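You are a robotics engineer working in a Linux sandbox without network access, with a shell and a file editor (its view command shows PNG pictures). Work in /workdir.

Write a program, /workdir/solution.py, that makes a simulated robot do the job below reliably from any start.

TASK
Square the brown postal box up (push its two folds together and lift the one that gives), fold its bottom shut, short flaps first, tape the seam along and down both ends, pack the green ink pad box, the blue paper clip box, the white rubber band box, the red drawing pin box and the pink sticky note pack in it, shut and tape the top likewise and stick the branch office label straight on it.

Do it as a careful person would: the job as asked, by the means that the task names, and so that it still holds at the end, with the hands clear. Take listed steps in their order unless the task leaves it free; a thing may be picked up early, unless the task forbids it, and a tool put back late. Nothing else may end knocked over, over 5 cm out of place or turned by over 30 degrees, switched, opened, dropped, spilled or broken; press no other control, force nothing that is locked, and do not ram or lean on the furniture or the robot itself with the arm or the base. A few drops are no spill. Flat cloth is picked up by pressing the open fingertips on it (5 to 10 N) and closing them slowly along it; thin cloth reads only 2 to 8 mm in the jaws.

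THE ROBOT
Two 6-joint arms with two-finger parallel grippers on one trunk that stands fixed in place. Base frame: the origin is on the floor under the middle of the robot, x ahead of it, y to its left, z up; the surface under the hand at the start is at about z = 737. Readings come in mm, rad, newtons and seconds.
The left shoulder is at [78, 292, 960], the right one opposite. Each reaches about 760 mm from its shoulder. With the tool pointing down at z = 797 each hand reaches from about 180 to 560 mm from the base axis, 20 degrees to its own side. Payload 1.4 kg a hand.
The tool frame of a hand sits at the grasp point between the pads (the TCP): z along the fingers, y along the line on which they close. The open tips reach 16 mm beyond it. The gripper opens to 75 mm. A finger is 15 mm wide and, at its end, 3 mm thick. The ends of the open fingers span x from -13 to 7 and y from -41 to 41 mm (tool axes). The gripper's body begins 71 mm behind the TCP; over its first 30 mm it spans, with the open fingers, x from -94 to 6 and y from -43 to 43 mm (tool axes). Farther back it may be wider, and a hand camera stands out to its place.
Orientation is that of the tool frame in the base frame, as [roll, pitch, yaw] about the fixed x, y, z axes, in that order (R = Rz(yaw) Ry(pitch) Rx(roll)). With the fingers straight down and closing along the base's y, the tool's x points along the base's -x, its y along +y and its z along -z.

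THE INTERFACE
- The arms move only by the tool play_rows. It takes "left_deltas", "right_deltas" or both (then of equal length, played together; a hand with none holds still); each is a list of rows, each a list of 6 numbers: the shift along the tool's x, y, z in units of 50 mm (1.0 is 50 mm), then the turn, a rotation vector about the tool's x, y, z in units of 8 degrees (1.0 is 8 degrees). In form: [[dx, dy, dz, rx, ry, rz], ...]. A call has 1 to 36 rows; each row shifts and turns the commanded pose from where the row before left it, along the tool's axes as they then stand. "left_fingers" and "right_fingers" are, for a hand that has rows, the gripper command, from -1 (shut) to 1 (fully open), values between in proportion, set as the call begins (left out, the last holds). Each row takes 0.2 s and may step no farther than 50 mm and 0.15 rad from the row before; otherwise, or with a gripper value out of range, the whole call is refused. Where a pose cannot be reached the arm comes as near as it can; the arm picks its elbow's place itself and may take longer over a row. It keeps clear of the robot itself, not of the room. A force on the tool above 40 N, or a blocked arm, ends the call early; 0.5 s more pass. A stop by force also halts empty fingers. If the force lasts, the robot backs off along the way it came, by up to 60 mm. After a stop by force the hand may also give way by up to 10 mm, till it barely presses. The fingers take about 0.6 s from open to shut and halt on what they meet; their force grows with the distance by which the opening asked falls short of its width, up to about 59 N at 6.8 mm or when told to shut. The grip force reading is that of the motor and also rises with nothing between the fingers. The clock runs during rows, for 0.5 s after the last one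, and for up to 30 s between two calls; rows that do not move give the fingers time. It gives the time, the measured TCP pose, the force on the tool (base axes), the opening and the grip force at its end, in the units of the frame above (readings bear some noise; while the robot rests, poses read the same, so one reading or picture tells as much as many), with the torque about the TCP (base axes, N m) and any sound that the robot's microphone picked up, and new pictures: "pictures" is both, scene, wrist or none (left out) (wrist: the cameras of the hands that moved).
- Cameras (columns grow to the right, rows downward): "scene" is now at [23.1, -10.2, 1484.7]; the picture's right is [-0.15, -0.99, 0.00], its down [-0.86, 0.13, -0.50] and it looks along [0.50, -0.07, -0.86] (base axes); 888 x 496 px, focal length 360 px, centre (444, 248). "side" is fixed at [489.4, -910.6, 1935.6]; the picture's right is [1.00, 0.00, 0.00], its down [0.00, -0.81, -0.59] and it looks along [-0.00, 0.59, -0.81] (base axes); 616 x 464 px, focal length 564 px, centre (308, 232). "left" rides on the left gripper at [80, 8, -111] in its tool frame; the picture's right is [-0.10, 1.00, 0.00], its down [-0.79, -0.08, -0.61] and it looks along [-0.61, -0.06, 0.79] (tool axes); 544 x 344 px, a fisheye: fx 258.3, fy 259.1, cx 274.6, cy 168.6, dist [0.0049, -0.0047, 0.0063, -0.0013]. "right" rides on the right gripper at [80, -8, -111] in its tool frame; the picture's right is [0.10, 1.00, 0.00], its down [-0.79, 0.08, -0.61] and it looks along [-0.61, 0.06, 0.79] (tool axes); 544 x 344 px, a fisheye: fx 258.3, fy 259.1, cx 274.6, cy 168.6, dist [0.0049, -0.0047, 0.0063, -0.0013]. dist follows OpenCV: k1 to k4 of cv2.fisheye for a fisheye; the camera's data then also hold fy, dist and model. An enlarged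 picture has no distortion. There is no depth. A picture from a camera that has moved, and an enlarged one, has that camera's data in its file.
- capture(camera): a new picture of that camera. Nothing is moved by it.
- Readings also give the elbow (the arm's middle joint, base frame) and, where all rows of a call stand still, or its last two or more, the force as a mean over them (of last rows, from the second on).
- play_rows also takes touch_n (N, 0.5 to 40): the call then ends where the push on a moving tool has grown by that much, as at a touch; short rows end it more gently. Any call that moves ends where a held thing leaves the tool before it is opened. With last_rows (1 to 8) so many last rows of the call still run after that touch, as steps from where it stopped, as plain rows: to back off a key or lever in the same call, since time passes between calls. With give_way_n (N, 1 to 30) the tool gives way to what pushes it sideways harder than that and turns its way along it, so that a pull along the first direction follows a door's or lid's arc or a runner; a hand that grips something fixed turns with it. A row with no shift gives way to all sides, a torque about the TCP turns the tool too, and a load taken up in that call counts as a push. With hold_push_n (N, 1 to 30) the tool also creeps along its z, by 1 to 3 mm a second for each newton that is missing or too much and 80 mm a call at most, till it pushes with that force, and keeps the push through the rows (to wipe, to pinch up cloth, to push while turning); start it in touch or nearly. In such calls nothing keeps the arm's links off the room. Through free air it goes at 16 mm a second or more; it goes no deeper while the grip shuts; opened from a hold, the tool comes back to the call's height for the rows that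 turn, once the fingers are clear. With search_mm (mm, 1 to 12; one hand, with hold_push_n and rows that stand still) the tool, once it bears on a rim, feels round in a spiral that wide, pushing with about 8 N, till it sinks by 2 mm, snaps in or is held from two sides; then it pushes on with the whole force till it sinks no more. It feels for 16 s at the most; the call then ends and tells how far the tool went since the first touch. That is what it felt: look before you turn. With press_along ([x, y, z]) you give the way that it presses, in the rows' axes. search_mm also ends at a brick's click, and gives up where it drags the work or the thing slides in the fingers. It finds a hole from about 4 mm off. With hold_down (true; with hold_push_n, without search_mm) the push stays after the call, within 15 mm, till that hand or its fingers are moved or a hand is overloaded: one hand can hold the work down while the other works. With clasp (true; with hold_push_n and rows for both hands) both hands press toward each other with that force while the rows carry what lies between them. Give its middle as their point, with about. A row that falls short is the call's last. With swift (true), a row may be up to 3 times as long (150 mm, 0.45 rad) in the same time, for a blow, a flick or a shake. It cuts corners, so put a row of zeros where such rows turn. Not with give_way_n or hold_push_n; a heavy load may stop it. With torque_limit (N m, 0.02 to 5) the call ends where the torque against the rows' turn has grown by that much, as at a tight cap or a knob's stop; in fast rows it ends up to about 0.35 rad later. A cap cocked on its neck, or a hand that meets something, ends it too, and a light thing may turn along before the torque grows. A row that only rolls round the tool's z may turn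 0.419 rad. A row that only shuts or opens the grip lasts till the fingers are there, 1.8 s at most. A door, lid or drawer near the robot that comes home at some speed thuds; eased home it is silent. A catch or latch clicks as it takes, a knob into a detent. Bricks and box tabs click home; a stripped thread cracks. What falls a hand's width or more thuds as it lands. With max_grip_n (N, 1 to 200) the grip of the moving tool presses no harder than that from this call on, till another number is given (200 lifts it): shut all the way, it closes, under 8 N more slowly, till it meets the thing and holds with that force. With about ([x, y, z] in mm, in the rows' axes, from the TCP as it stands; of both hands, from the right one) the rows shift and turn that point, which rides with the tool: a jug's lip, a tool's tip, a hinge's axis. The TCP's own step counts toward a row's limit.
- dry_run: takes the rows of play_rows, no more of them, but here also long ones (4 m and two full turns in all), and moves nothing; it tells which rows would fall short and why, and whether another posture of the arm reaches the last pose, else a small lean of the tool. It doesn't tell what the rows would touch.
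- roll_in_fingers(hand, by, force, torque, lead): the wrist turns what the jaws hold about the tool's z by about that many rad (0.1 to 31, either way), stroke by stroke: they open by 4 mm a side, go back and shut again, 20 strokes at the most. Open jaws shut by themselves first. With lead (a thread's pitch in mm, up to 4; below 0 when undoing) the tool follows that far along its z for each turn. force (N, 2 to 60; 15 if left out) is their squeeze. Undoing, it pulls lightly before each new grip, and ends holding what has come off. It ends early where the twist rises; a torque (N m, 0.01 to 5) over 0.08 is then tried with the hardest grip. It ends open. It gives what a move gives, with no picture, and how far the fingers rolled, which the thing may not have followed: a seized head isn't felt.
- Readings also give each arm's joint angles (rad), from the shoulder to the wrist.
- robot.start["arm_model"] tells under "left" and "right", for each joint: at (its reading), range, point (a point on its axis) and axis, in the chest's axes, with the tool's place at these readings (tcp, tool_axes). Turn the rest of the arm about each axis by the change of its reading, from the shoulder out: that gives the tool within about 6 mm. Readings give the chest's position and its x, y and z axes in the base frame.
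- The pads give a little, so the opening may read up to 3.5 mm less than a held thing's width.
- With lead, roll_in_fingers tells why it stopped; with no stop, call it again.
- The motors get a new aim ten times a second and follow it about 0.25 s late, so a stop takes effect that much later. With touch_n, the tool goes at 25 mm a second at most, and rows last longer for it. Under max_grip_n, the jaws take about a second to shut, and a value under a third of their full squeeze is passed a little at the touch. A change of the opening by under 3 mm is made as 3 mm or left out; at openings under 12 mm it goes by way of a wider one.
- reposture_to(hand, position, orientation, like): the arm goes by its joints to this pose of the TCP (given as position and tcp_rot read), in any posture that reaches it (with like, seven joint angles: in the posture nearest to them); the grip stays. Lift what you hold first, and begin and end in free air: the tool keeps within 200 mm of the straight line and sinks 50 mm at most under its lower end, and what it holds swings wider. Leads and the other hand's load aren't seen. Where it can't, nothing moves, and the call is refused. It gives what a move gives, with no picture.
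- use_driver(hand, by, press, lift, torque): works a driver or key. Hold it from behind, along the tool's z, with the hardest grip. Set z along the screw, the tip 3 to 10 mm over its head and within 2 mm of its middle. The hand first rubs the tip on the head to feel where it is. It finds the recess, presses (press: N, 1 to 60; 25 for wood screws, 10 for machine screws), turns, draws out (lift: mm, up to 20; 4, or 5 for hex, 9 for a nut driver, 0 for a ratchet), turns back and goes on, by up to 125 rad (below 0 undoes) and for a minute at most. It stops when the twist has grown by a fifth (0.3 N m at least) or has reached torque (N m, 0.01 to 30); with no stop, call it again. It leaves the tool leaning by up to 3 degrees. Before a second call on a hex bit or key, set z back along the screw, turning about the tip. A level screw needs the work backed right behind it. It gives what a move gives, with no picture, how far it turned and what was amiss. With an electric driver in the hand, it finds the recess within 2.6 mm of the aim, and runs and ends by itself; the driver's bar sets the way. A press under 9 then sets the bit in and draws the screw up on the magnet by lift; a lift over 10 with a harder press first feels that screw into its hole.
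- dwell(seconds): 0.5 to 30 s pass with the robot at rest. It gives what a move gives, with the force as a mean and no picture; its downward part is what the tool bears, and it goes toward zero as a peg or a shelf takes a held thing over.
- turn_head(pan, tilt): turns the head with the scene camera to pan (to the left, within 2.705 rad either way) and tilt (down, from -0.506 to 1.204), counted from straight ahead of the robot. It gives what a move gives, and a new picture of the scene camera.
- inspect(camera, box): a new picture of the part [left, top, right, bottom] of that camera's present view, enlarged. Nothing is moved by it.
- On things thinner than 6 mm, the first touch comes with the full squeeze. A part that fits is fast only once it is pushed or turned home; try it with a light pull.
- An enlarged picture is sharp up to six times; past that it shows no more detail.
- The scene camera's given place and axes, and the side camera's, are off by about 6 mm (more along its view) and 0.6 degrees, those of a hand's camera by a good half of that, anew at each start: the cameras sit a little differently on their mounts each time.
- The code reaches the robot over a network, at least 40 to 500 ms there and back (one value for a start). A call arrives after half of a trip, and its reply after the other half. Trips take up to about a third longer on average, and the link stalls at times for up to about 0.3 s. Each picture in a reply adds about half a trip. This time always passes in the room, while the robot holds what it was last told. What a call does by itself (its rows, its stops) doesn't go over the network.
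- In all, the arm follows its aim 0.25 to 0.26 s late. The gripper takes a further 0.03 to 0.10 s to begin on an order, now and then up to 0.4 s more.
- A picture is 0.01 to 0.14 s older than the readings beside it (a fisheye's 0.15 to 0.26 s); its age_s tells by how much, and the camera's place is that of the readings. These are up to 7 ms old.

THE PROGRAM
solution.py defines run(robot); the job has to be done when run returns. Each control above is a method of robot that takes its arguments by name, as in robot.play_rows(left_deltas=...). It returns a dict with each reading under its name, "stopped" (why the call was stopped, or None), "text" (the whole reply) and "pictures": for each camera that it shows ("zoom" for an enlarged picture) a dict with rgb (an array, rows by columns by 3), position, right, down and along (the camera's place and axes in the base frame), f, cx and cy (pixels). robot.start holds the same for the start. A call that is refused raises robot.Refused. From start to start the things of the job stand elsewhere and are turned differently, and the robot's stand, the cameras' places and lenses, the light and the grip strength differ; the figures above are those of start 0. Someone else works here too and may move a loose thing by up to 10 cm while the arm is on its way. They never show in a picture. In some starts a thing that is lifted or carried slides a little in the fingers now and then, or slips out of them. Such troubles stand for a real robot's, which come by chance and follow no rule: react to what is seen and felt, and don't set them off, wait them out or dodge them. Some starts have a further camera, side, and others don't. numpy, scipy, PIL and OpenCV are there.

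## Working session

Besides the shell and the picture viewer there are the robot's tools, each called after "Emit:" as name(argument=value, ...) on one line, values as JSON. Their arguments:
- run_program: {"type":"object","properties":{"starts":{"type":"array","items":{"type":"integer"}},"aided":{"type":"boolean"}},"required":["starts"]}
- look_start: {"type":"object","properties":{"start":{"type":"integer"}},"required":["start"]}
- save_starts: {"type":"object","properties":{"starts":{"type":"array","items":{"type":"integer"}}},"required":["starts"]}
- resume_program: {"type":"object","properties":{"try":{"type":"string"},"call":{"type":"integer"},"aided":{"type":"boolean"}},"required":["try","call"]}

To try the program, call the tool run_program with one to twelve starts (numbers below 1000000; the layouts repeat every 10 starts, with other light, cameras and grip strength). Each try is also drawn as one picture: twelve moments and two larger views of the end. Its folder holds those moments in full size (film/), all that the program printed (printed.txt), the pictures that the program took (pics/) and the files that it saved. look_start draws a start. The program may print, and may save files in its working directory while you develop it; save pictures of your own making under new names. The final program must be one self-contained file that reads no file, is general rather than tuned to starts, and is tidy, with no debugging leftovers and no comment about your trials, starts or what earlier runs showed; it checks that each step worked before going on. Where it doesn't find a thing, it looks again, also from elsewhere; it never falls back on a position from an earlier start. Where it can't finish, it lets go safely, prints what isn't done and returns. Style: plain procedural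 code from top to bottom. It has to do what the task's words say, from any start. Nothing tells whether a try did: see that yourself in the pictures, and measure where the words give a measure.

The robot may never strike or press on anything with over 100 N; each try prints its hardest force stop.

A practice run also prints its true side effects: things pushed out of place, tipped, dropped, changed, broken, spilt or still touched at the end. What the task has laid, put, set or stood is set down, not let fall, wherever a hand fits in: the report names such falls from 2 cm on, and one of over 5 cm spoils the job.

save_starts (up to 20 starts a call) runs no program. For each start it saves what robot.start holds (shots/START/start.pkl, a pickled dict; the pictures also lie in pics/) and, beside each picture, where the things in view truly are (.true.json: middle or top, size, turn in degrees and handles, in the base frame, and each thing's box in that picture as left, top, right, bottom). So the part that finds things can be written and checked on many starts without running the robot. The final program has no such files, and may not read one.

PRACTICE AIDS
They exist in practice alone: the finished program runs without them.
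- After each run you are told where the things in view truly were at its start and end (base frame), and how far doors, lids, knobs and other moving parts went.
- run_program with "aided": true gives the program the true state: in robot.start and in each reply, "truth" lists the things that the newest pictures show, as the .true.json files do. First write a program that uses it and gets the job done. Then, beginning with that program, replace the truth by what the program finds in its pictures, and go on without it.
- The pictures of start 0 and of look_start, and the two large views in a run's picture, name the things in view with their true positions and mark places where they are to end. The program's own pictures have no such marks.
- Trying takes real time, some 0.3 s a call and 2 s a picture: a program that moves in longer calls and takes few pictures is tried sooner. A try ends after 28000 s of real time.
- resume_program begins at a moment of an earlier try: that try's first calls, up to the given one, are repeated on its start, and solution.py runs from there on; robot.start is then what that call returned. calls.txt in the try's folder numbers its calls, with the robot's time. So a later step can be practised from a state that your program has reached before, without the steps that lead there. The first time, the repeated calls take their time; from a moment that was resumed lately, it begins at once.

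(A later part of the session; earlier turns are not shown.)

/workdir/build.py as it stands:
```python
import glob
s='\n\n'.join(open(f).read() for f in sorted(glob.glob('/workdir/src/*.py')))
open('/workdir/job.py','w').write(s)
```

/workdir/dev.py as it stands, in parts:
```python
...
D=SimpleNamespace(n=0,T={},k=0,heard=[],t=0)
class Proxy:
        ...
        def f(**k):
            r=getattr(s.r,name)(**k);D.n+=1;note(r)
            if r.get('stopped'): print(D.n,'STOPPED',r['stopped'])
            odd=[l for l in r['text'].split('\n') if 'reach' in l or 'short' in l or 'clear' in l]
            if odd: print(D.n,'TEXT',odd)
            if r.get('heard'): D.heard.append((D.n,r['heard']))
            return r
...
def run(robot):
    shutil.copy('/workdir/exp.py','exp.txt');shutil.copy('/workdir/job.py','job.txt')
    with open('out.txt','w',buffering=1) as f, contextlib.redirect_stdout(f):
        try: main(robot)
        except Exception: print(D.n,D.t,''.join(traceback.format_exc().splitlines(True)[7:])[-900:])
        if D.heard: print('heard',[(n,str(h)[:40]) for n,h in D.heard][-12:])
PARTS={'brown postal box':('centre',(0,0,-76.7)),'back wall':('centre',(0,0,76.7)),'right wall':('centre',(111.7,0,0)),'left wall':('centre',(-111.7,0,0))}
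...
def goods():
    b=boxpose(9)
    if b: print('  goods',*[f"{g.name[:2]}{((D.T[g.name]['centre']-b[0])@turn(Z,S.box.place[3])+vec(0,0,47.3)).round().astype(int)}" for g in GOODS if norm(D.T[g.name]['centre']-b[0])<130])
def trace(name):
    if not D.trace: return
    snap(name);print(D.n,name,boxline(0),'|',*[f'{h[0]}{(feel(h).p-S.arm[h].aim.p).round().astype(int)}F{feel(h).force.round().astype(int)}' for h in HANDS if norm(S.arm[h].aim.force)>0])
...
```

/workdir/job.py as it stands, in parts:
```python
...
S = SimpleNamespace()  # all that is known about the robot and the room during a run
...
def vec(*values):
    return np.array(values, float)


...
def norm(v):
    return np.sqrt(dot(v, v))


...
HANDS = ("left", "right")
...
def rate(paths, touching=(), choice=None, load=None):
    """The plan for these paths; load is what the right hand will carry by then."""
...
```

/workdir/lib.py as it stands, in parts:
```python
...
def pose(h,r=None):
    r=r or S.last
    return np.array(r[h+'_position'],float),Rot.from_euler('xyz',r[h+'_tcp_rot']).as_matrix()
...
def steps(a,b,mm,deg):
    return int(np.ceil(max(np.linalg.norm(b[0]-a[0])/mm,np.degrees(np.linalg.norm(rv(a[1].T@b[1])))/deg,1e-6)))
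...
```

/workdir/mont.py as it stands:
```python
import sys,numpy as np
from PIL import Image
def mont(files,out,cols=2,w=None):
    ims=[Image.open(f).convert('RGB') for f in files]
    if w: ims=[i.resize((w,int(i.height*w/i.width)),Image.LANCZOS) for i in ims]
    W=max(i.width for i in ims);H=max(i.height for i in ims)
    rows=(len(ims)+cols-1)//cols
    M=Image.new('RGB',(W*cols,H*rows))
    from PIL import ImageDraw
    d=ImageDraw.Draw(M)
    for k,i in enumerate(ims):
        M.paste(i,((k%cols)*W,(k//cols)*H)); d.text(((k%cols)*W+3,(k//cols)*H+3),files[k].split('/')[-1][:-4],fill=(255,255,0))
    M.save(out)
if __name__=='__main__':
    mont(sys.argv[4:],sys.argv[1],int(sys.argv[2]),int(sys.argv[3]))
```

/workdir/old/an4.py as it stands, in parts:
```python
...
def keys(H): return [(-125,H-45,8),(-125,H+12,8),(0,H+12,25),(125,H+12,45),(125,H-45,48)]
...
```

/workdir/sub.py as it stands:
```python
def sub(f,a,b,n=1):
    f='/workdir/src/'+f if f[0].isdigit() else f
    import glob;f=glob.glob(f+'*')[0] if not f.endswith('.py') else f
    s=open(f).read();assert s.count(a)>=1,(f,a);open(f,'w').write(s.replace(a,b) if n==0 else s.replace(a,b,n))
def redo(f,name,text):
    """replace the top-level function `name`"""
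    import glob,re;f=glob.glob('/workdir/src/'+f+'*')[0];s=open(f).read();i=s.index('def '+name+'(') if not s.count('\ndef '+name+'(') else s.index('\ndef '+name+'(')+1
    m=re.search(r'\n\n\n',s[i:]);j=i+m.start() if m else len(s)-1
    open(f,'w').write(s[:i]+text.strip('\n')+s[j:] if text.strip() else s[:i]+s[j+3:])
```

```bash
cd /workdir && cat > exp.py <<'E'
from dev import *
def setup(steps):
    D.patience=2;f=steps[15]
    def crease_top(): goods();f[1](*f[2:])
    steps[15]=(f[0],crease_top)
    return steps[:21]
E
cat > s.sh <<'E'
#!/bin/bash
# s.sh n [context]: troubles of the last n runs
for d in $(ls -d /workdir/runs/*/ | sort -V | tail -${1:-1}); do echo "#### $(basename $d) $(grep '^== ' $d/out.txt | awk '{printf "%s:%s ", $2, ($2=="end"?$4:$5)}')"
grep -B${2:-1} 'Trouble\|TEXT\|   in \|goods\|GAVE\|Error\|tape \[\|label \|^heard' $d/out.txt | grep -v '^--\|STOPPED\|raise \|~~' | sed 's/ [bflr]b=[89][09]//g;s/array//g;s/  */ /g;s/ w=90//;s/Trouble with/!!/;s/; the commanded pose.*//' | cut -c1-170; done
E
chmod +x s.sh; python3 - <<'E'
from sub import *
sub('/workdir/dev.py',"except Exception: print(D.n","except SystemError: print('ENOUGH Error')\n        except Exception: print(D.n")
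sub('/workdir/dev.py',"print('heard',[(n,str(h)[:40]) for n,h in D.heard][-12:])","print('heard',*[f\"{n}:{str(h).replace(', ','').replace('rip','r')}\" for n,h in D.heard][-20:])")
E
```

```text
(no output)
```

Emit:
run_program(starts=[6,0,3], aided=true)

```text
start 6: the program ran to its end; ended at 187 s after 60 calls; force stops 0; side effects: none; picture: runs/071_start6/film.png
truly, at the start (base frame, mm): brown postal box middle [453.0, 29.0, 744.0], turned -87.0 degrees; green ink pad box middle [482.0, 236.0, 761.0], turned 87.0 degrees; brown postal box inside top [413.0, 27.0, 820.0], turned -87.0 degrees; blue paper clip box middle [592.0, 231.0, 763.0], turned 87.0 degrees; white rubber band box middle [418.0, 329.0, 765.0], turned 87.0 degrees; red drawing pin box middle [600.0, 320.0, 764.0], turned 87.0 degrees; pink sticky note pack middle [512.0, 324.0, 766.0], turned 87.0 degrees; branch office label middle [492.0, -503.0, 817.0], turned -90.0 degrees; brown postal box back bottom flap middle [377.0, -125.0, 753.0], turned to 0.0 degrees (shut 90.0, open 0.0); brown postal box right bottom flap middle [383.0, -160.0, 746.0], turned to -0.0 degrees (shut 90.0, open 0.0); goods board middle [506.0, 280.0, 746.0], turned 87.0 degrees; brown postal box front bottom flap middle [369.0, 25.0, 744.0], turned to 0.0 degrees (shut 90.0, open 0.0); brown postal box left bottom flap middle [371.0, 60.0, 750.0], turned to 0.0 degrees (shut 90.0, open 0.0); brown postal box back wall middle [461.0, -120.0, 753.0], turned to 178.0 degrees (shut 90.0, open 0.0); brown postal box right wall middle [463.0, -156.0, 746.0], turned to 2.0 degrees (shut 90.0, open 0.0); brown postal box left wall middle [451.0, 64.0, 750.0], turned to 2.0 degrees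 (shut 90.0, open 0.0)
truly, at the end (base frame, mm): brown postal box middle [445.0, -46.0, 744.0], turned -89.0 degrees; green ink pad box middle [482.0, 236.0, 761.0], turned 87.0 degrees; brown postal box inside top [405.0, -47.0, 820.0], turned -89.0 degrees; blue paper clip box middle [592.0, 231.0, 763.0], turned 87.0 degrees; white rubber band box middle [418.0, 329.0, 765.0], turned 87.0 degrees; red drawing pin box middle [600.0, 320.0, 764.0], turned 87.0 degrees; pink sticky note pack middle [512.0, 324.0, 766.0], turned 87.0 degrees; branch office label middle [492.0, -503.0, 817.0], turned -90.0 degrees; brown postal box back bottom flap middle [362.0, -98.0, 888.0], turned to 1.6 degrees (shut 90.0, open 0.0); brown postal box left bottom flap middle [363.0, 39.0, 817.0], turned to 0.0 degrees (shut 90.0, open 0.0); brown postal box back wall middle [446.0, -96.0, 889.0], turned to 109.4 degrees (shut 90.0, open 0.0); brown postal box front bottom flap middle [361.0, -48.0, 744.0], turned to 1.3 degrees (shut 90.0, open 0.0); brown postal box left wall middle [443.0, 41.0, 817.0], turned to 70.6 degrees (shut 90.0, open 0.0); brown postal box right bottom flap middle [367.0, -184.0, 815.0], turned to -0.0 degrees (shut 90.0, open 0.0); brown postal box right wall middle [447.0, -183.0, 816.0], turned to 70.6 degrees (shut 90.0, open 0.0); brown postal box back top flap middle [530.0, -94.0, 889.0], turned to 0.0 degrees (shut 90.0, open 0.0)
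truly, parts that move: brown postal box back bottom flap turns from 90 (shut) to 0 (open) degrees: 0 at the start, 0 to 3 on the way, 1.6 at the end; brown postal box right bottom flap turns from 90 (shut) to 0 (open) degrees: -0 at the start, -0 to -0 on the way, -0 at the end; brown postal box front bottom flap turns from 90 (shut) to 0 (open) degrees: 0 at the start, 0 to 3.4 on the way, 1.3 at the end; brown postal box left bottom flap turns from 90 (shut) to 0 (open) degrees: 0 at the start, 0 to 0 on the way, 0 at the end; brown postal box back wall turns from 90 (shut) to 0 (open) degrees: 178 at the start, 45 to 178 on the way, 109.4 at the end; brown postal box right wall turns from 90 (shut) to 0 (open) degrees: 2 at the start, 2 to 135 on the way, 70.6 at the end; brown postal box left wall turns from 90 (shut) to 0 (open) degrees: 2 at the start, 2 to 135 on the way, 70.6 at the end; brown postal box back top flap turns from 90 (shut) to 0 (open) degrees: 0 at the start, 0 to 0 on the way, 0 at the end

start 0: the program ran to its end; ended at 89 s after 26 calls; force stops 0; side effects: none; picture: runs/071_start0/film.png
truly, at the start (base frame, mm): green ink pad box middle [494.0, 313.0, 755.0], turned -99.0 degrees; brown postal box inside top [389.0, 20.0, 815.0], turned -99.0 degrees; blue paper clip box middle [385.0, 330.0, 757.0], turned -99.0 degrees; white rubber band box middle [547.0, 213.0, 759.0], turned -99.0 degrees; red drawing pin box middle [367.0, 242.0, 758.0], turned -99.0 degrees; pink sticky note pack middle [454.0, 228.0, 760.0], turned -99.0 degrees; branch office label middle [359.0, -502.0, 812.0], turned -75.0 degrees; brown postal box back bottom flap middle [323.0, -121.0, 747.0], turned to 0.0 degrees (shut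 90.0, open 0.0); brown postal box front bottom flap middle [345.0, 27.0, 738.0], turned to 0.0 degrees (shut 90.0, open 0.0); brown postal box left bottom flap middle [355.0, 61.0, 745.0], turned to 0.0 degrees (shut 90.0, open 0.0); brown postal box back wall middle [405.0, -134.0, 747.0], turned to 178.0 degrees (shut 90.0, open 0.0); brown postal box left wall middle [434.0, 49.0, 745.0], turned to 2.0 degrees (shut 90.0, open 0.0); brown postal box back top flap middle [488.0, -147.0, 747.0], turned to 0.0 degrees (shut 90.0, open 0.0); brown postal box front top flap middle [511.0, 1.0, 738.0], turned to 0.0 degrees (shut 90.0, open 0.0); brown postal box left top flap middle [513.0, 37.0, 745.0], turned to 0.0 degrees (shut 90.0, open 0.0); goods board middle [465.0, 272.0, 740.0], turned -99.0 degrees
truly, at the end (base frame, mm): green ink pad box middle [494.0, 313.0, 755.0], turned -99.0 degrees; brown postal box inside top [389.0, 20.0, 815.0], turned -99.0 degrees; blue paper clip box middle [385.0, 330.0, 757.0], turned -99.0 degrees; white rubber band box middle [547.0, 213.0, 759.0], turned -99.0 degrees; red drawing pin box middle [367.0, 242.0, 758.0], turned -99.0 degrees; pink sticky note pack middle [454.0, 228.0, 760.0], turned -99.0 degrees; branch office label middle [359.0, -502.0, 812.0], turned -75.0 degrees; brown postal box left bottom flap middle [355.0, 61.0, 745.0], turned to 0.0 degrees (shut 90.0, open 0.0); brown postal box back bottom flap middle [323.0, -121.0, 747.0], turned to 0.0 degrees (shut 90.0, open 0.0); brown postal box back wall middle [405.0, -134.0, 747.0], turned to 178.0 degrees (shut 90.0, open 0.0); brown postal box front bottom flap middle [345.0, 27.0, 738.0], turned to 0.0 degrees (shut 90.0, open 0.0); brown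 postal box left wall middle [434.0, 49.0, 745.0], turned to 2.0 degrees (shut 90.0, open 0.0); brown postal box back top flap middle [488.0, -147.0, 747.0], turned to 0.0 degrees (shut 90.0, open 0.0); red tape gun middle [357.0, -327.0, 765.0], turned -9.0 degrees; brown postal box left top flap middle [513.0, 37.0, 745.0], turned to 0.0 degrees (shut 90.0, open 0.0); brown postal box front top flap middle [511.0, 1.0, 738.0], turned to 0.0 degrees (shut 90.0, open 0.0)
truly, parts that move: brown postal box back bottom flap turns from 90 (shut) to 0 (open) degrees: 0 at the start, 0 to 0 on the way, 0 at the end; brown postal box front bottom flap turns from 90 (shut) to 0 (open) degrees: 0 at the start, 0 to 0 on the way, 0 at the end; brown postal box left bottom flap turns from 90 (shut) to 0 (open) degrees: 0 at the start, 0 to 0 on the way, 0 at the end; brown postal box back wall turns from 90 (shut) to 0 (open) degrees: 178 at the start, 178 to 178 on the way, 178 at the end; brown postal box left wall turns from 90 (shut) to 0 (open) degrees: 2 at the start, 2 to 2 on the way, 2 at the end; brown postal box back top flap turns from 90 (shut) to 0 (open) degrees: 0 at the start, 0 to 0 on the way, 0 at the end; brown postal box front top flap turns from 90 (shut) to 0 (open) degrees: 0 at the start, 0 to 0 on the way, 0 at the end; brown postal box left top flap turns from 90 (shut) to 0 (open) degrees: 0 at the start, 0 to 0 on the way, 0 at the end

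start 3: the program ran to its end; ended at 114 s after 30 calls; force stops 1, the hardest at 40 N; side effects: post carton is still touched; picture: runs/071_start3/film.png
truly, at the start (base frame, mm): green ink pad box middle [517.0, 435.0, 769.0], turned -92.0 degrees; brown postal box inside top [455.0, 153.0, 828.0], turned -102.0 degrees; blue paper clip box middle [407.0, 438.0, 771.0], turned -92.0 degrees; white rubber band box middle [582.0, 343.0, 773.0], turned -92.0 degrees; red drawing pin box middle [400.0, 348.0, 772.0], turned -92.0 degrees; pink sticky note pack middle [488.0, 345.0, 774.0], turned -92.0 degrees; branch office label middle [406.0, -366.0, 825.0], turned -100.0 degrees; brown postal box back bottom flap middle [381.0, 16.0, 761.0], turned to 0.0 degrees (shut 90.0, open 0.0); brown postal box right bottom flap middle [377.0, -19.0, 754.0], turned to -0.0 degrees (shut 90.0, open 0.0); brown postal box back wall middle [463.0, -2.0, 761.0], turned to 178.0 degrees (shut 90.0, open 0.0); brown postal box right wall middle [455.0, -36.0, 754.0], turned to 2.0 degrees (shut 90.0, open 0.0); brown postal box front bottom flap middle [412.0, 163.0, 752.0], turned to 0.0 degrees (shut 90.0, open 0.0); brown postal box left bottom flap middle [423.0, 196.0, 758.0], turned to 0.0 degrees (shut 90.0, open 0.0); brown postal box left wall middle [501.0, 179.0, 758.0], turned to 2.0 degrees (shut 90.0, open 0.0); brown postal box back top flap middle [545.0, -19.0, 761.0], turned to 0.0 degrees (shut 90.0, open 0.0); brown postal box right top flap middle [534.0, -52.0, 754.0], turned to -0.0 degrees (shut 90.0, open 0.0)
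truly, at the end (base frame, mm): brown postal box middle [495.0, 157.0, 752.0], turned -105.0 degrees; green ink pad box middle [517.0, 435.0, 769.0], turned -92.0 degrees; brown postal box inside top [457.0, 167.0, 829.0], turned -105.0 degrees; blue paper clip box middle [407.0, 438.0, 771.0], turned -92.0 degrees; white rubber band box middle [582.0, 343.0, 773.0], turned -92.0 degrees; red drawing pin box middle [400.0, 348.0, 772.0], turned -92.0 degrees; pink sticky note pack middle [488.0, 345.0, 774.0], turned -92.0 degrees; branch office label middle [406.0, -366.0, 825.0], turned -100.0 degrees; brown postal box left wall middle [504.0, 191.0, 759.0], turned to 2.0 degrees (shut 90.0, open 0.0); brown postal box right wall middle [449.0, -22.0, 754.0], turned to 2.0 degrees (shut 90.0, open 0.0); brown postal box left bottom flap middle [427.0, 211.0, 759.0], turned to 0.0 degrees (shut 90.0, open 0.0); goods board middle [494.0, 390.0, 754.0], turned -92.0 degrees; brown postal box back wall middle [457.0, 12.0, 761.0], turned to 178.0 degrees (shut 90.0, open 0.0); brown postal box right bottom flap middle [371.0, -2.0, 754.0], turned to -0.0 degrees (shut 90.0, open 0.0); red tape gun middle [464.0, -211.0, 779.0], turned -3.0 degrees; brown postal box left top flap middle [581.0, 171.0, 759.0], turned to 0.0 degrees (shut 90.0, open 0.0)
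truly, parts that move: brown postal box back bottom flap turns from 90 (shut) to 0 (open) degrees: 0 at the start, 0 to 0 on the way, 0 at the end; brown postal box right bottom flap turns from 90 (shut) to 0 (open) degrees: -0 at the start, -0 to -0 on the way, -0 at the end; brown postal box back wall turns from 90 (shut) to 0 (open) degrees: 178 at the start, 171.1 to 178 on the way, 178 at the end; brown postal box right wall turns from 90 (shut) to 0 (open) degrees: 2 at the start, 2 to 8.9 on the way, 2 at the end; brown postal box front bottom flap turns from 90 (shut) to 0 (open) degrees: 0 at the start, 0 to 0 on the way, 0 at the end; brown postal box left bottom flap turns from 90 (shut) to 0 (open) degrees: 0 at the start, 0 to 0 on the way, 0 at the end; brown postal box left wall turns from 90 (shut) to 0 (open) degrees: 2 at the start, 2 to 8.9 on the way, 2 at the end; brown postal box back top flap turns from 90 (shut) to 0 (open) degrees: 0 at the start, 0 to 0 on the way, 0 at the end
```

```bash
cd /workdir && ./s.sh 3
```

```text
#### 071_start0 0:0 1:14 
== 1 square_up call 14 t 47.4
15 TEXT ['left hand out of reach, approached as far as the arm can: row 8 (row 8: the arm would meet the other arm; short by 4.0 mm and 0.0 rad)']
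!! squaring the box up: a move fell short (out of reach).
16 in square_up approach look_at_box look_from travel play
20 TEXT ['left hand out of reach, approached as far as the arm can: row 2 (row 2: the arm would meet the other arm; short by 18.0 mm and 0.017 rad)', 'right hand out of r
!! squaring the box up: a move fell short (stopped in row 2 (left hand): the arm was blocked (arm near the other arm)
20 in square_up approach look_at_box look_from travel play
21 trouble [-2.4 -6. 1. ] yaw-0.5 w=2 |
24 TEXT ['right hand out of reach, approached as far as the arm can: row 1 (row 1: the arm would meet the other arm; short by 7.0 mm and 0.017 rad)']
!! squaring the box up: a move fell short (out of reach).
25 in square_up approach look_at_box look_from travel play
26 trouble [-2.4 -6. 1. ] yaw-0.5 w=2 |
ENOUGH Error
#### 071_start3 0:0 1:14 
!! squaring the box up: a move fell short (stopped in row 12 (left hand): the force on the tool passed its limit at 40 N (the readings are from after the stop)
29 in square_up folds_give move play
 ^^^^^^^^^^^^^^^
ValueError: not enough values to unpack (expected 3, got 0)
#### 071_start6 0:0 1:14 2:40 
 box [438 -67 0 83 0 0 0 0] moved [-1 15 0] q 0.14 59 true [ 7.2 20.5 2.9] yaw+0.8 w=70
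!! standing it bottom up: the postal box does not stay in its place.
59 in stand_up carry approach
 ^^^^^^^^^^^^^^^
ValueError: not enough values to unpack (expected 3, got 0)
```

```bash
cd /workdir && sed -n 17,200p src/60_square.py; for n in 3 6; do sed 's/ [bflr]b=[89][09]//g;s/array//g;s/  */ /g' runs/071_start$n/out.txt | grep -v find | cut -c1-150 | tail -n +2| head -60; done
```

```text
def fold_tool(hand, lean, tilt):
    """Fingers leaning away from the robot and tilted toward the box, so that one corner of their tips leads."""
    return turn(Y, -lean) @ turn(X, SIDE[hand] * tilt) @ pointing(0, 90, SIDE[hand] * 15)


def shearing(hand, lean, angle, shift):
    """A hand's aim on its fold, in the lying box's frame, with the walls at this angle and the box shifted."""
    along, onward = sin(angle) * Z - cos(angle) * Y, cos(angle) * Z + sin(angle) * Y
    force = onward * np.interp(angle, (S.box.angles[0], S.box.angles[0] + 18, 112, 135), (0, 4.2, 4.2, 8))
    force -= along * np.interp(angle, (10, 35, 50, 80), (22, 14, 11, 8))
    if hand == "left":
        lift = np.clip((angle - 65) / 15, 0, 1)  # the fingertip would stick if it slid on the table
        point, tilt, force = vec(0, 110, 9 * lift), 30, -force * Y - 2 * (1 - lift) * Z
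    else:
        point, tilt = -110 * Y + 150 * along, np.interp(angle, (10, 90), (17, 42))
    return Aim(point + vec(-20, 0, 3.5) + shift, fold_tool(hand, lean, tilt), force, vec(7, SIDE[hand] * 3.5, 16), 0)


def plan_squaring():
    """The box is first nudged away from the tape gun; once its walls stand, it slides into the middle of its space."""
    rest = S.box.angles[0]
    angles = [rest, rest + 8, rest + 18, *np.linspace(max(35, rest + 20), 80, 4), 98, 112, 126, 140]
    nudge = np.clip(50 - room_round(spot_on(S.box.place, vec(20, -260, 20)[None]), ("box",)), 0, 15) * Y

    def leaning(hand, lean, slide):
        aims = [shearing(hand, lean, angle, slide if angle > 90 else nudge) for angle in angles if hand == "right" or angle < 100]
        hover = shifted(aims[0], vec(0, 5, 40)) if hand == "left" else shifted(aims[0], vec(0, -9, 40) - nudge)._replace(R=fold_tool(hand, lean, 6))
        plan = rate(paths_on(S.box.place, {hand: [hover] + aims}), ("box", "table", GUN.name))
        return plan._replace(ease=min(plan.ease, rate(plan.paths, ("box", "table")).ease + 6))  # a finger may graze the heavy gun

    def slid(slide):
        return both(lambda hand: easiest((leaning(hand, lean, slide) for lean in (15, 22, 28, 34, 40, 45)), enough=4))
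    return easiest(map(slid, (vec(0, -75, 0), vec(0, -100, 0), vec(-20, -120, 0))), enough=4)


def span():
    """How far apart the two hands' working points truly are."""
    return norm(feel("left").p - feel("right").p)


def feel_table(hovers):
    """Touch the table under hovering hands. Returns by how much each hand finds it higher than it was seen."""
    floors = {hand: shifted(aim, (S.table + 7 * abs(aim.R[2, 1]) - aim.p[2]) * Z) for hand, aim in hovers.items()}
    move({hand: [shifted(aim, 16 * Z)] for hand, aim in floors.items()}, mm=12)
    settle(*floors)
    move({hand: [aim, pushing(aim, -4 * Z)] for hand, aim in floors.items()}, mm=6, rest=2)
    rise = {hand: feel(hand).p[2] - aim.p[2] for hand, aim in floors.items()}
    print("   rise", np.array(list(rise.values())))  # DEV
    if abs(rise["left"]) > 7:
        move({hand: [aim] for hand, aim in hovers.items()})
        raise Failed("the table is not where it was seen")
    return {hand: np.clip(rise.get(hand, rise["left"]), rise["left"] - 2.5, rise["left"] + 1.5) for hand in HANDS}


def folds_give(paths, offset):
    """Push the folds together and lift the right one. The walls rise only if the fingertip bears right in its crease."""
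    contact = {"left": paths["left"][1], "right": paths["right"][1]._replace(p=paths["right"][1].p + offset * Z)}
    beside = shifted(paths["right"][0], (contact["right"].p - paths["right"][0].p) * Z)
    move({"left": [shifted(contact["left"], 2 * Z), pushing(contact["left"], -3 * Z)], "right": [beside]}, mm=8)
    settle("right", within=0.6)
    move({"right": [shifted(contact["right"], NIL), pushing(contact["right"], 6 * unit(contact["right"].force))]}, mm=4)
    print("   offset", offset, "span %.1f" % span(), feel("right").p - contact["right"].p, feel("left").p - contact["left"].p)  # DEV
    if abs(span() - norm(contact["left"].p - contact["right"].p)) < 9:
        move({hand: [contact[hand]] + aims[2:5] for hand, aims in paths.items()}, mm=8)
        height = min(feel("right").p[2] - contact["left"].p[2], 150)
        diagonal = np.hypot(220 + np.sqrt(150**2 - height**2), height)
        print("   height %.1f diagonal %.1f span %.1f" % (height, diagonal, span()), feel("right").p - S.arm["right"].aim.p, feel("right").force)  # DEV
        if height > 60 and abs(span() - diagonal) < height**2 / 1000:
            return True
        move({hand: aims[3:1:-1] for hand, aims in paths.items()}, mm=12)
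    move({hand: [shifted(contact[hand], NIL), aims[0]] for hand, aims in paths.items()}, mm=12)
    return False


def fold_past_square(paths):
    """The card springs back, so the walls are taken well past square before they are let go."""
    left, right = paths["left"][-1], paths["right"]
    trace("35")  # DEV
    move(part(paths, 5, 8), mm=14); trace("80")  # DEV
    move(part(paths, 8, 9), mm=14); trace("98")  # DEV
    note_box(place=S.box.place + np.r_[(left.p - paths["left"][1].p)[:2], 0, 0], angles=90 * WALLS)
    move({"left": [shifted(left, turn(Z, S.box.place[3]) @ vec(0, y, z)) for y, z in ((10, 5), (70, 55), (130, 95))]}, rest=0)
    trace("alone")  # DEV
    move({"right": right[9:]}, mm=14, rest=2)
    trace("over")  # DEV
    easing = zip(right[:6:-1], (3, 0, 3, 15, 40), (6, 4, 2, 0, 0))
    move({"right": [pushing(shifted(aim, rise * Z), -press * Z) for aim, rise, press in easing]}, mm=12)


def square_up():
    for offset in (0.7, -0.8, 2.2, -2.3, 3.7, 0, 1.5, -1.5):
        paths = approach(plan_squaring, min(S.box.angles[0] - 2, 5) * WALLS)
        rise = feel_table(starts(paths) if S.box.angles[0] < 6 else {"left": paths["left"][0]})
        paths = {hand: [aim._replace(p=aim.p + rise[hand] * Z) for aim in aims] for hand, aims in paths.items()}
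        S.table += (rise["left"] + rise["right"]) / 2
        if folds_give(paths, offset):
            fold_past_square(paths)
        note_box(angles=60 * WALLS)
        look_at_box(58 * WALLS)
        if S.box.angles[0] > 65:
            return
    raise Failed("the flat box did not open")
 box [496 148 -12 2 0 0 0 0] moved [ 20 1 -12] q 0.22 14 true [-2. -2.9 2.8] yaw-0.0 w=2
== 1 square_up call 14 t 53.9
 box [497 147 -12 2 0 0 0 0] moved [ 0 -1 0] q 0.20 16 true [-2.5 -2.1 2.9] yaw-0.2 w=2
 box [497 146 -12 2 0 0 0 0] moved [ 0 -1 0] q 0.19 18 true [-2.9 -1.4 2.9] yaw+0.2 w=2
 rise [0.8 0.4]
 offset 0.7 span 365.0 [ 0.3 10.2 1.8] [ 1.9 4.8 -0.1]
29 STOPPED stopped in row 12 (left hand): the force on the tool passed its limit at 40 N (the readings are from after the stop); the commanded pose is
Trouble with squaring the box up: a move fell short (stopped in row 12 (left hand): the force on the tool passed its limit at 40 N (the readings are f
29 in square_up folds_give move play
30 trouble [-1.7 11. 2.8] yaw-1.9 w=2 |
30 113.6 File "/workdir/job.py", line 409, in easiest
 for plan in plans:
 ^^^^^
 File "/workdir/job.py", line 1899, in <genexpr>
 way.append(easiest((rate({hand: [step]}, tuple(S.solids), step) for step in steps), enough=2).choice)
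 ~~~~^^^^^^^^^^^^^^^^^^^^^^^^^^^^^^^^^^^^^^^
 File "/workdir/job.py", line 403, in rate
 return Plan(min(spare, clearance(covers, touching).min()), paths, choice)
 ~~~~~~~~~^^^^^^^^^^^^^^^^^^
 File "/workdir/job.py", line 384, in clearance
 room.append(room_round(centres, touching, radii))
 ~~~~~~~~~~^^^^^^^^^^^^^^^^^^^^^^^^^^
 File "/workdir/job.py", line 367, in room_round
 centre, R, half = map(np., zip(*[solid for name in S.solids if name not in ignored for solid in S.solids[name]]))
 ^^^^^^^^^^^^^^^
ValueError: not enough values to unpack (expected 3, got 0)

 box [449 30 3 2 0 0 0 0] moved [-39 -8 3] q 0.21 14 true [ 3.9 -1.4 3.6] yaw+0.1 w=2
== 1 square_up call 14 t 45.4
 box [450 30 3 2 0 0 0 0] moved [1 0 0] q 0.23 16 true [ 2.8 -1.2 3.5] yaw+0.4 w=2
 box [449 30 3 2 0 0 0 0] moved [-1 -1 0] q 0.23 18 true [ 4.3 -0.7 3.5] yaw+0.4 w=2
 rise [0.6 0.5]
 offset 0.7 span 364.1 [-4.8 10.7 2.3] [-0.4 5. 0.6]
 height 84.7 diagonal 354.1 span 350.5 [-6.4 4. -1.2] [-0.7 13. -3.2]
30 35 [6. 8.5 3.6] yaw-2.3 w=34 | l[ 3 1 -1]F[ 0 -14 -2] r[-6 4 -1]F[-1 13 -3]
32 80 [3.4 2.4 6.6] yaw-1.2 TILT2 w=84 | l[-1 -1 -5]F[ 0 -4 2] r[-3 7 4]F[ 0 3 -6]
34 98 [ 3.2 -71.7 8.2] yaw+1.0 TILT3 w=99 | l[-8 5 -2]F[ 1 -5 -2] r[1 6 5]F[-1 1 -8]
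36 alone [ 3.3 12.9 3.3] yaw+0.9 w=96 | r[-1 7 5]F[-1 1 -9]
38 over [8.4 4.3 3.4] yaw+0.8 w=135 | r[-8 -7 17]F[ 3 6 -18]
 box [462 -46 3 83 0 0 0 0] moved [8 4 1] q 0.27 41 true [ 1.7 -0.5 2.7] yaw+0.3 w=82
== 2 stand_up call 40 t 119.9
 box [460 -48 3 83 0 0 0 0] moved [-1 -1 0] q 0.28 43 true [3.1 0.7 2.7] yaw+0.3 w=82
 box [452 -52 7 83 0 0 0 0] moved [-9 -5 4] q 0.12 45 true [-5.2 2.6 5.1] yaw+1.3 TILT4 w=80 bb=2 fb=3
 box [457 -61 4 83 0 0 0 0] moved [ -3 -13 0] q 0.20 47 true [ 3.6 15. 2.9] yaw+0.4 w=77 fb=3
 box [436 -61 1 83 0 0 0 0] moved [-21 0 -3] q 0.13 49 true [-9. 14. 4.3] yaw-3.3 TILT2 w=77 bb=3 fb=2
 box [447 -71 0 83 0 0 0 0] moved [-10 -9 -3] q 0.18 51 true [ 3.6 22.3 2.7] yaw+0.5 w=74 fb=2
 box [433 -70 1 83 0 0 0 0] moved [-14 0 0] q 0.09 53 true [-4.3 24.4 4. ] yaw-0.3 TILT2 w=72 bb=2
 box [441 -77 1 83 0 0 0 0] moved [-6 -6 1] q 0.11 55 true [-1.9 24.3 3. ] yaw+0.6 w=70
 box [439 -82 1 83 0 0 0 0] moved [ -8 -11 0] q 0.14 57 true [ 6.4 35.7 2.9] yaw+0.5 w=70
 box [438 -67 0 83 0 0 0 0] moved [-1 15 0] q 0.14 59 true [ 7.2 20.5 2.9] yaw+0.8 w=70
Trouble with standing it bottom up: the postal box does not stay in its place.
59 in stand_up carry approach
60 trouble [ 7.2 20.6 3. ] yaw+0.8 w=70 |
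60 186.1 File "/workdir/job.py", line 409, in easiest
 for plan in plans:
 ^^^^^
 File "/workdir/job.py", line 1899, in <genexpr>
 way.append(easiest((rate({hand: [step]}, tuple(S.solids), step) for step in steps), enough=2).choice)
 ~~~~^^^^^^^^^^^^^^^^^^^^^^^^^^^^^^^^^^^^^^^
 File "/workdir/job.py", line 403, in rate
 return Plan(min(spare, clearance(covers, touching).min()), paths, choice)
 ~~~~~~~~~^^^^^^^^^^^^^^^^^^
 File "/workdir/job.py", line 384, in clearance
 room.append(room_round(centres, touching, radii))
 ~~~~~~~~~~^^^^^^^^^^^^^^^^^^^^^^^^^^
 File "/workdir/job.py", line 367, in room_round
 centre, R, half = map(np., zip(*[solid for name in S.solids if name not in ignored for solid in S.solids[name]]))
 ^^^^^^^^^^^^^^^
ValueError: not enough values to unpack (expected 3, got 0)
```

```bash
cd /workdir && sed -n 26,31p runs/071_start3/calls.txt | cut -c1-300; ls runs/071_start6/pics | tr '\n' ' ' | sed 's/[^ ]*json//g' | tr -s ' '
```

```text
26 106.8 s play_rows
27 108.1 s play_rows
28 110.5 s play_rows
29 113.6 s play_rows
30 113.9 s inspect
 000_left.png 000_right.png 000_scene.png 000_side.png 001_left.png 001_right.png 002_left.png 002_right.png 004_left.png 004_right.png 005_left.png 005_right.png 007_left.png 007_right.png 008_left.png 008_right.png 010_zoom.png 011_zoom.png 012_left.png 012_right.png 013_left.png 013_right.png 015_left.png 015_right.png 016_left.png 016_right.png 018_left.png 018_right.png 019_left.png 019_right.png 021_left.png 021_right.png 023_zoom.png 024_left.png 024_right.png 025_zoom.png 040_zoom.png 042_zoom.png 044_zoom.png 047_zoom.png 049_zoom.png 052_left.png 052_right.png 053_zoom.png 054_left.png 054_right.png 056_zoom.png 057_left.png 057_right.png 059_zoom.png 060_left.png 060_right.png 062_zoom.png 063_left.png 063_right.png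 065_zoom.png 066_left.png 066_right.png 067_zoom.png 068_left.png 068_right.png 070_zoom.png 071_left.png 071_right.png 072_zoom.png 073_left.png 073_right.png 075_zoom.png 076_left.png 076_right.png 078_zoom.png 079_zoom.png # notes (dev)
```

```bash
cd /workdir/runs/071_start6/pics && python3 /workdir/mont.py /workdir/v/a.png 3 420 056_zoom.png 054_right.png 054_left.png; cd /workdir; python3 - <<'E'
from sub import *
sub('90','rate({hand: [step]}, tuple(S.solids), step)','rate({hand: [step]}, S.solids.keys() - {"robot"}, step)')
E
python3 build.py; cat > exp.py <<'E'
from dev import *
def setup(steps):
    D.patience=0;_play=job.play
    def play(paths,**o):
        n=len(paths.get('right',[]))
        if n>6 and norm(paths['right'][-1].force)>10 and 'left' in paths:
            for i in range(0,n,2):
                try: _play({h:a[i:i+2] for h,a in paths.items()},**o)
                finally:
                    trace('s');print('     ',[vec(*S.reply[h+'_force']) for h in HANDS],paths['right'][min(i+1,n-1)].force)
        else: _play(paths,**o)
    job.play=play
    return steps[:2]
E
```

```text
(no output)
```

View /workdir/v/a.png

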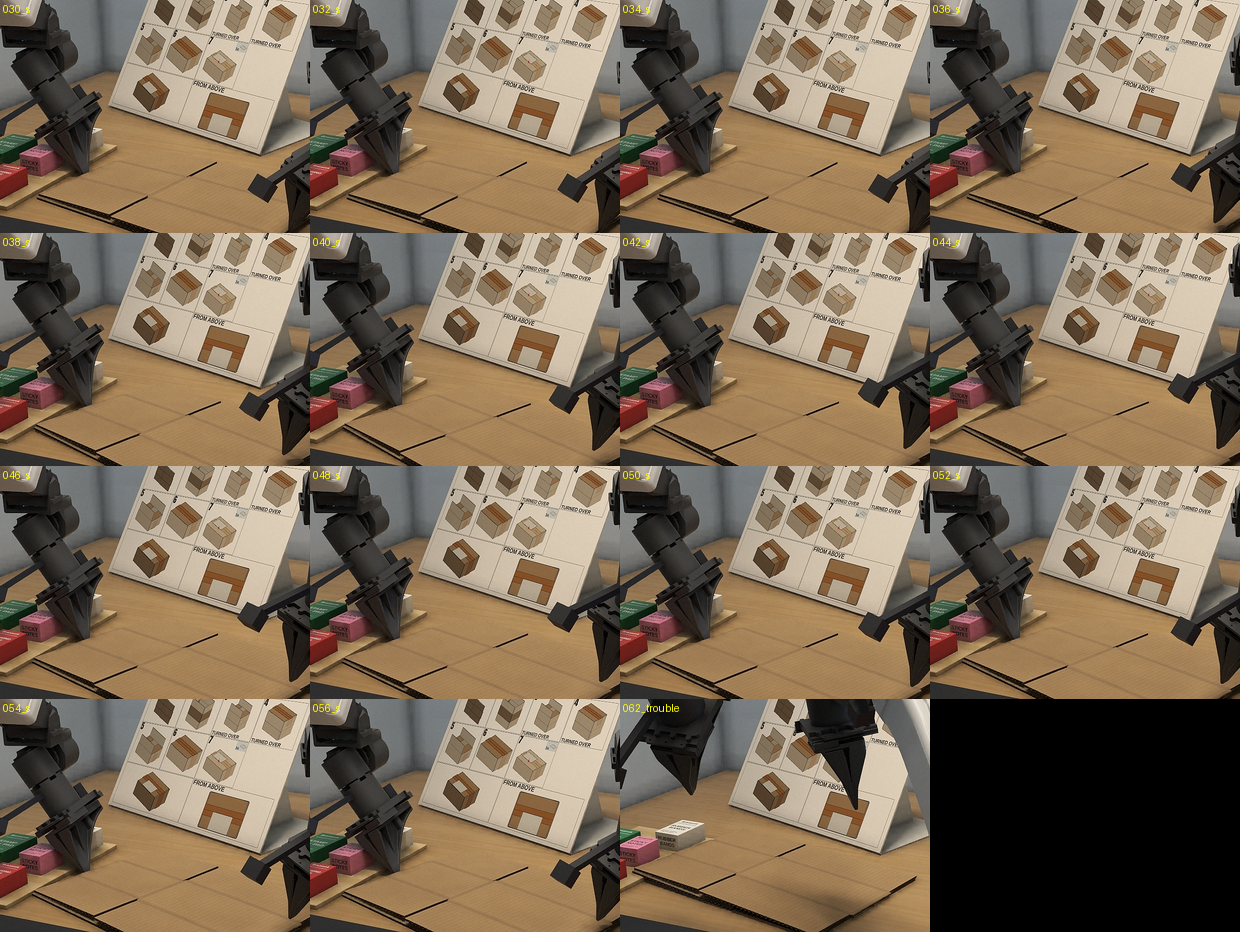

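Emit:
resume_program(try="071_start3", call=14, aided=true)

```text
start 3: the program ran to its end; ended at 121 s after 48 calls; force stops 0; side effects: none; picture: runs/072_start3/film.png
truly, at the start (base frame, mm): green ink pad box middle [517.0, 435.0, 769.0], turned -92.0 degrees; brown postal box inside top [455.0, 153.0, 828.0], turned -102.0 degrees; blue paper clip box middle [407.0, 438.0, 771.0], turned -92.0 degrees; white rubber band box middle [582.0, 343.0, 773.0], turned -92.0 degrees; red drawing pin box middle [400.0, 348.0, 772.0], turned -92.0 degrees; pink sticky note pack middle [488.0, 345.0, 774.0], turned -92.0 degrees; branch office label middle [406.0, -366.0, 825.0], turned -100.0 degrees; brown postal box back bottom flap middle [381.0, 16.0, 761.0], turned to 0.0 degrees (shut 90.0, open 0.0); brown postal box right bottom flap middle [377.0, -19.0, 754.0], turned to -0.0 degrees (shut 90.0, open 0.0); brown postal box back wall middle [463.0, -2.0, 761.0], turned to 178.0 degrees (shut 90.0, open 0.0); brown postal box right wall middle [455.0, -36.0, 754.0], turned to 2.0 degrees (shut 90.0, open 0.0); brown postal box front bottom flap middle [412.0, 163.0, 752.0], turned to 0.0 degrees (shut 90.0, open 0.0); brown postal box left bottom flap middle [423.0, 196.0, 758.0], turned to 0.0 degrees (shut 90.0, open 0.0); brown postal box left wall middle [501.0, 179.0, 758.0], turned to 2.0 degrees (shut 90.0, open 0.0); brown postal box back top flap middle [545.0, -19.0, 761.0], turned to 0.0 degrees (shut 90.0, open 0.0); brown postal box right top flap middle [534.0, -52.0, 754.0], turned to -0.0 degrees (shut 90.0, open 0.0)
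truly, at the end (base frame, mm): green ink pad box middle [530.0, 481.0, 769.0], turned -93.0 degrees; brown postal box inside top [509.0, 250.0, 833.0], turned -103.0 degrees; blue paper clip box middle [420.0, 486.0, 771.0], turned -93.0 degrees; white rubber band box middle [593.0, 387.0, 773.0], turned -93.0 degrees; red drawing pin box middle [412.0, 397.0, 772.0], turned -93.0 degrees; pink sticky note pack middle [501.0, 400.0, 774.0], turned -89.0 degrees; branch office label middle [406.0, -366.0, 825.0], turned -100.0 degrees; brown postal box right bottom flap middle [428.0, 82.0, 753.0], turned to 0.4 degrees (shut 90.0, open 0.0); brown postal box back bottom flap middle [432.0, 116.0, 760.0], turned to -0.0 degrees (shut 90.0, open 0.0); brown postal box right wall middle [505.0, 63.0, 752.0], turned to 2.1 degrees (shut 90.0, open 0.0); brown postal box back wall middle [513.0, 97.0, 760.0], turned to 177.9 degrees (shut 90.0, open 0.0); brown postal box front bottom flap middle [466.0, 263.0, 756.0], turned to 0.0 degrees (shut 90.0, open 0.0); red tape gun middle [463.0, -214.0, 779.0], turned -1.0 degrees; brown postal box left bottom flap middle [478.0, 296.0, 764.0], turned to 0.1 degrees (shut 90.0, open 0.0); brown postal box right top flap middle [583.0, 45.0, 752.0], turned to 0.4 degrees (shut 90.0, open 0.0); brown postal box back top flap middle [595.0, 78.0, 759.0], turned to 0.0 degrees (shut 90.0, open 0.0)
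truly, parts that move: brown postal box back bottom flap turns from 90 (shut) to 0 (open) degrees: 0 at the start, 0 to 0 on the way, -0 at the end; brown postal box right bottom flap turns from 90 (shut) to 0 (open) degrees: -0 at the start, -0 to 0.4 on the way, 0.4 at the end; brown postal box back wall turns from 90 (shut) to 0 (open) degrees: 178 at the start, 177.8 to 178 on the way, 177.9 at the end; brown postal box right wall turns from 90 (shut) to 0 (open) degrees: 2 at the start, 2 to 2.2 on the way, 2.1 at the end; brown postal box front bottom flap turns from 90 (shut) to 0 (open) degrees: 0 at the start, 0 to 0 on the way, 0 at the end; brown postal box left bottom flap turns from 90 (shut) to 0 (open) degrees: 0 at the start, 0 to 0.1 on the way, 0.1 at the end; brown postal box left wall turns from 90 (shut) to 0 (open) degrees: 2 at the start, 2 to 2.2 on the way, 2.1 at the end; brown postal box back top flap turns from 90 (shut) to 0 (open) degrees: 0 at the start, 0 to 0 on the way, 0 at the end
```

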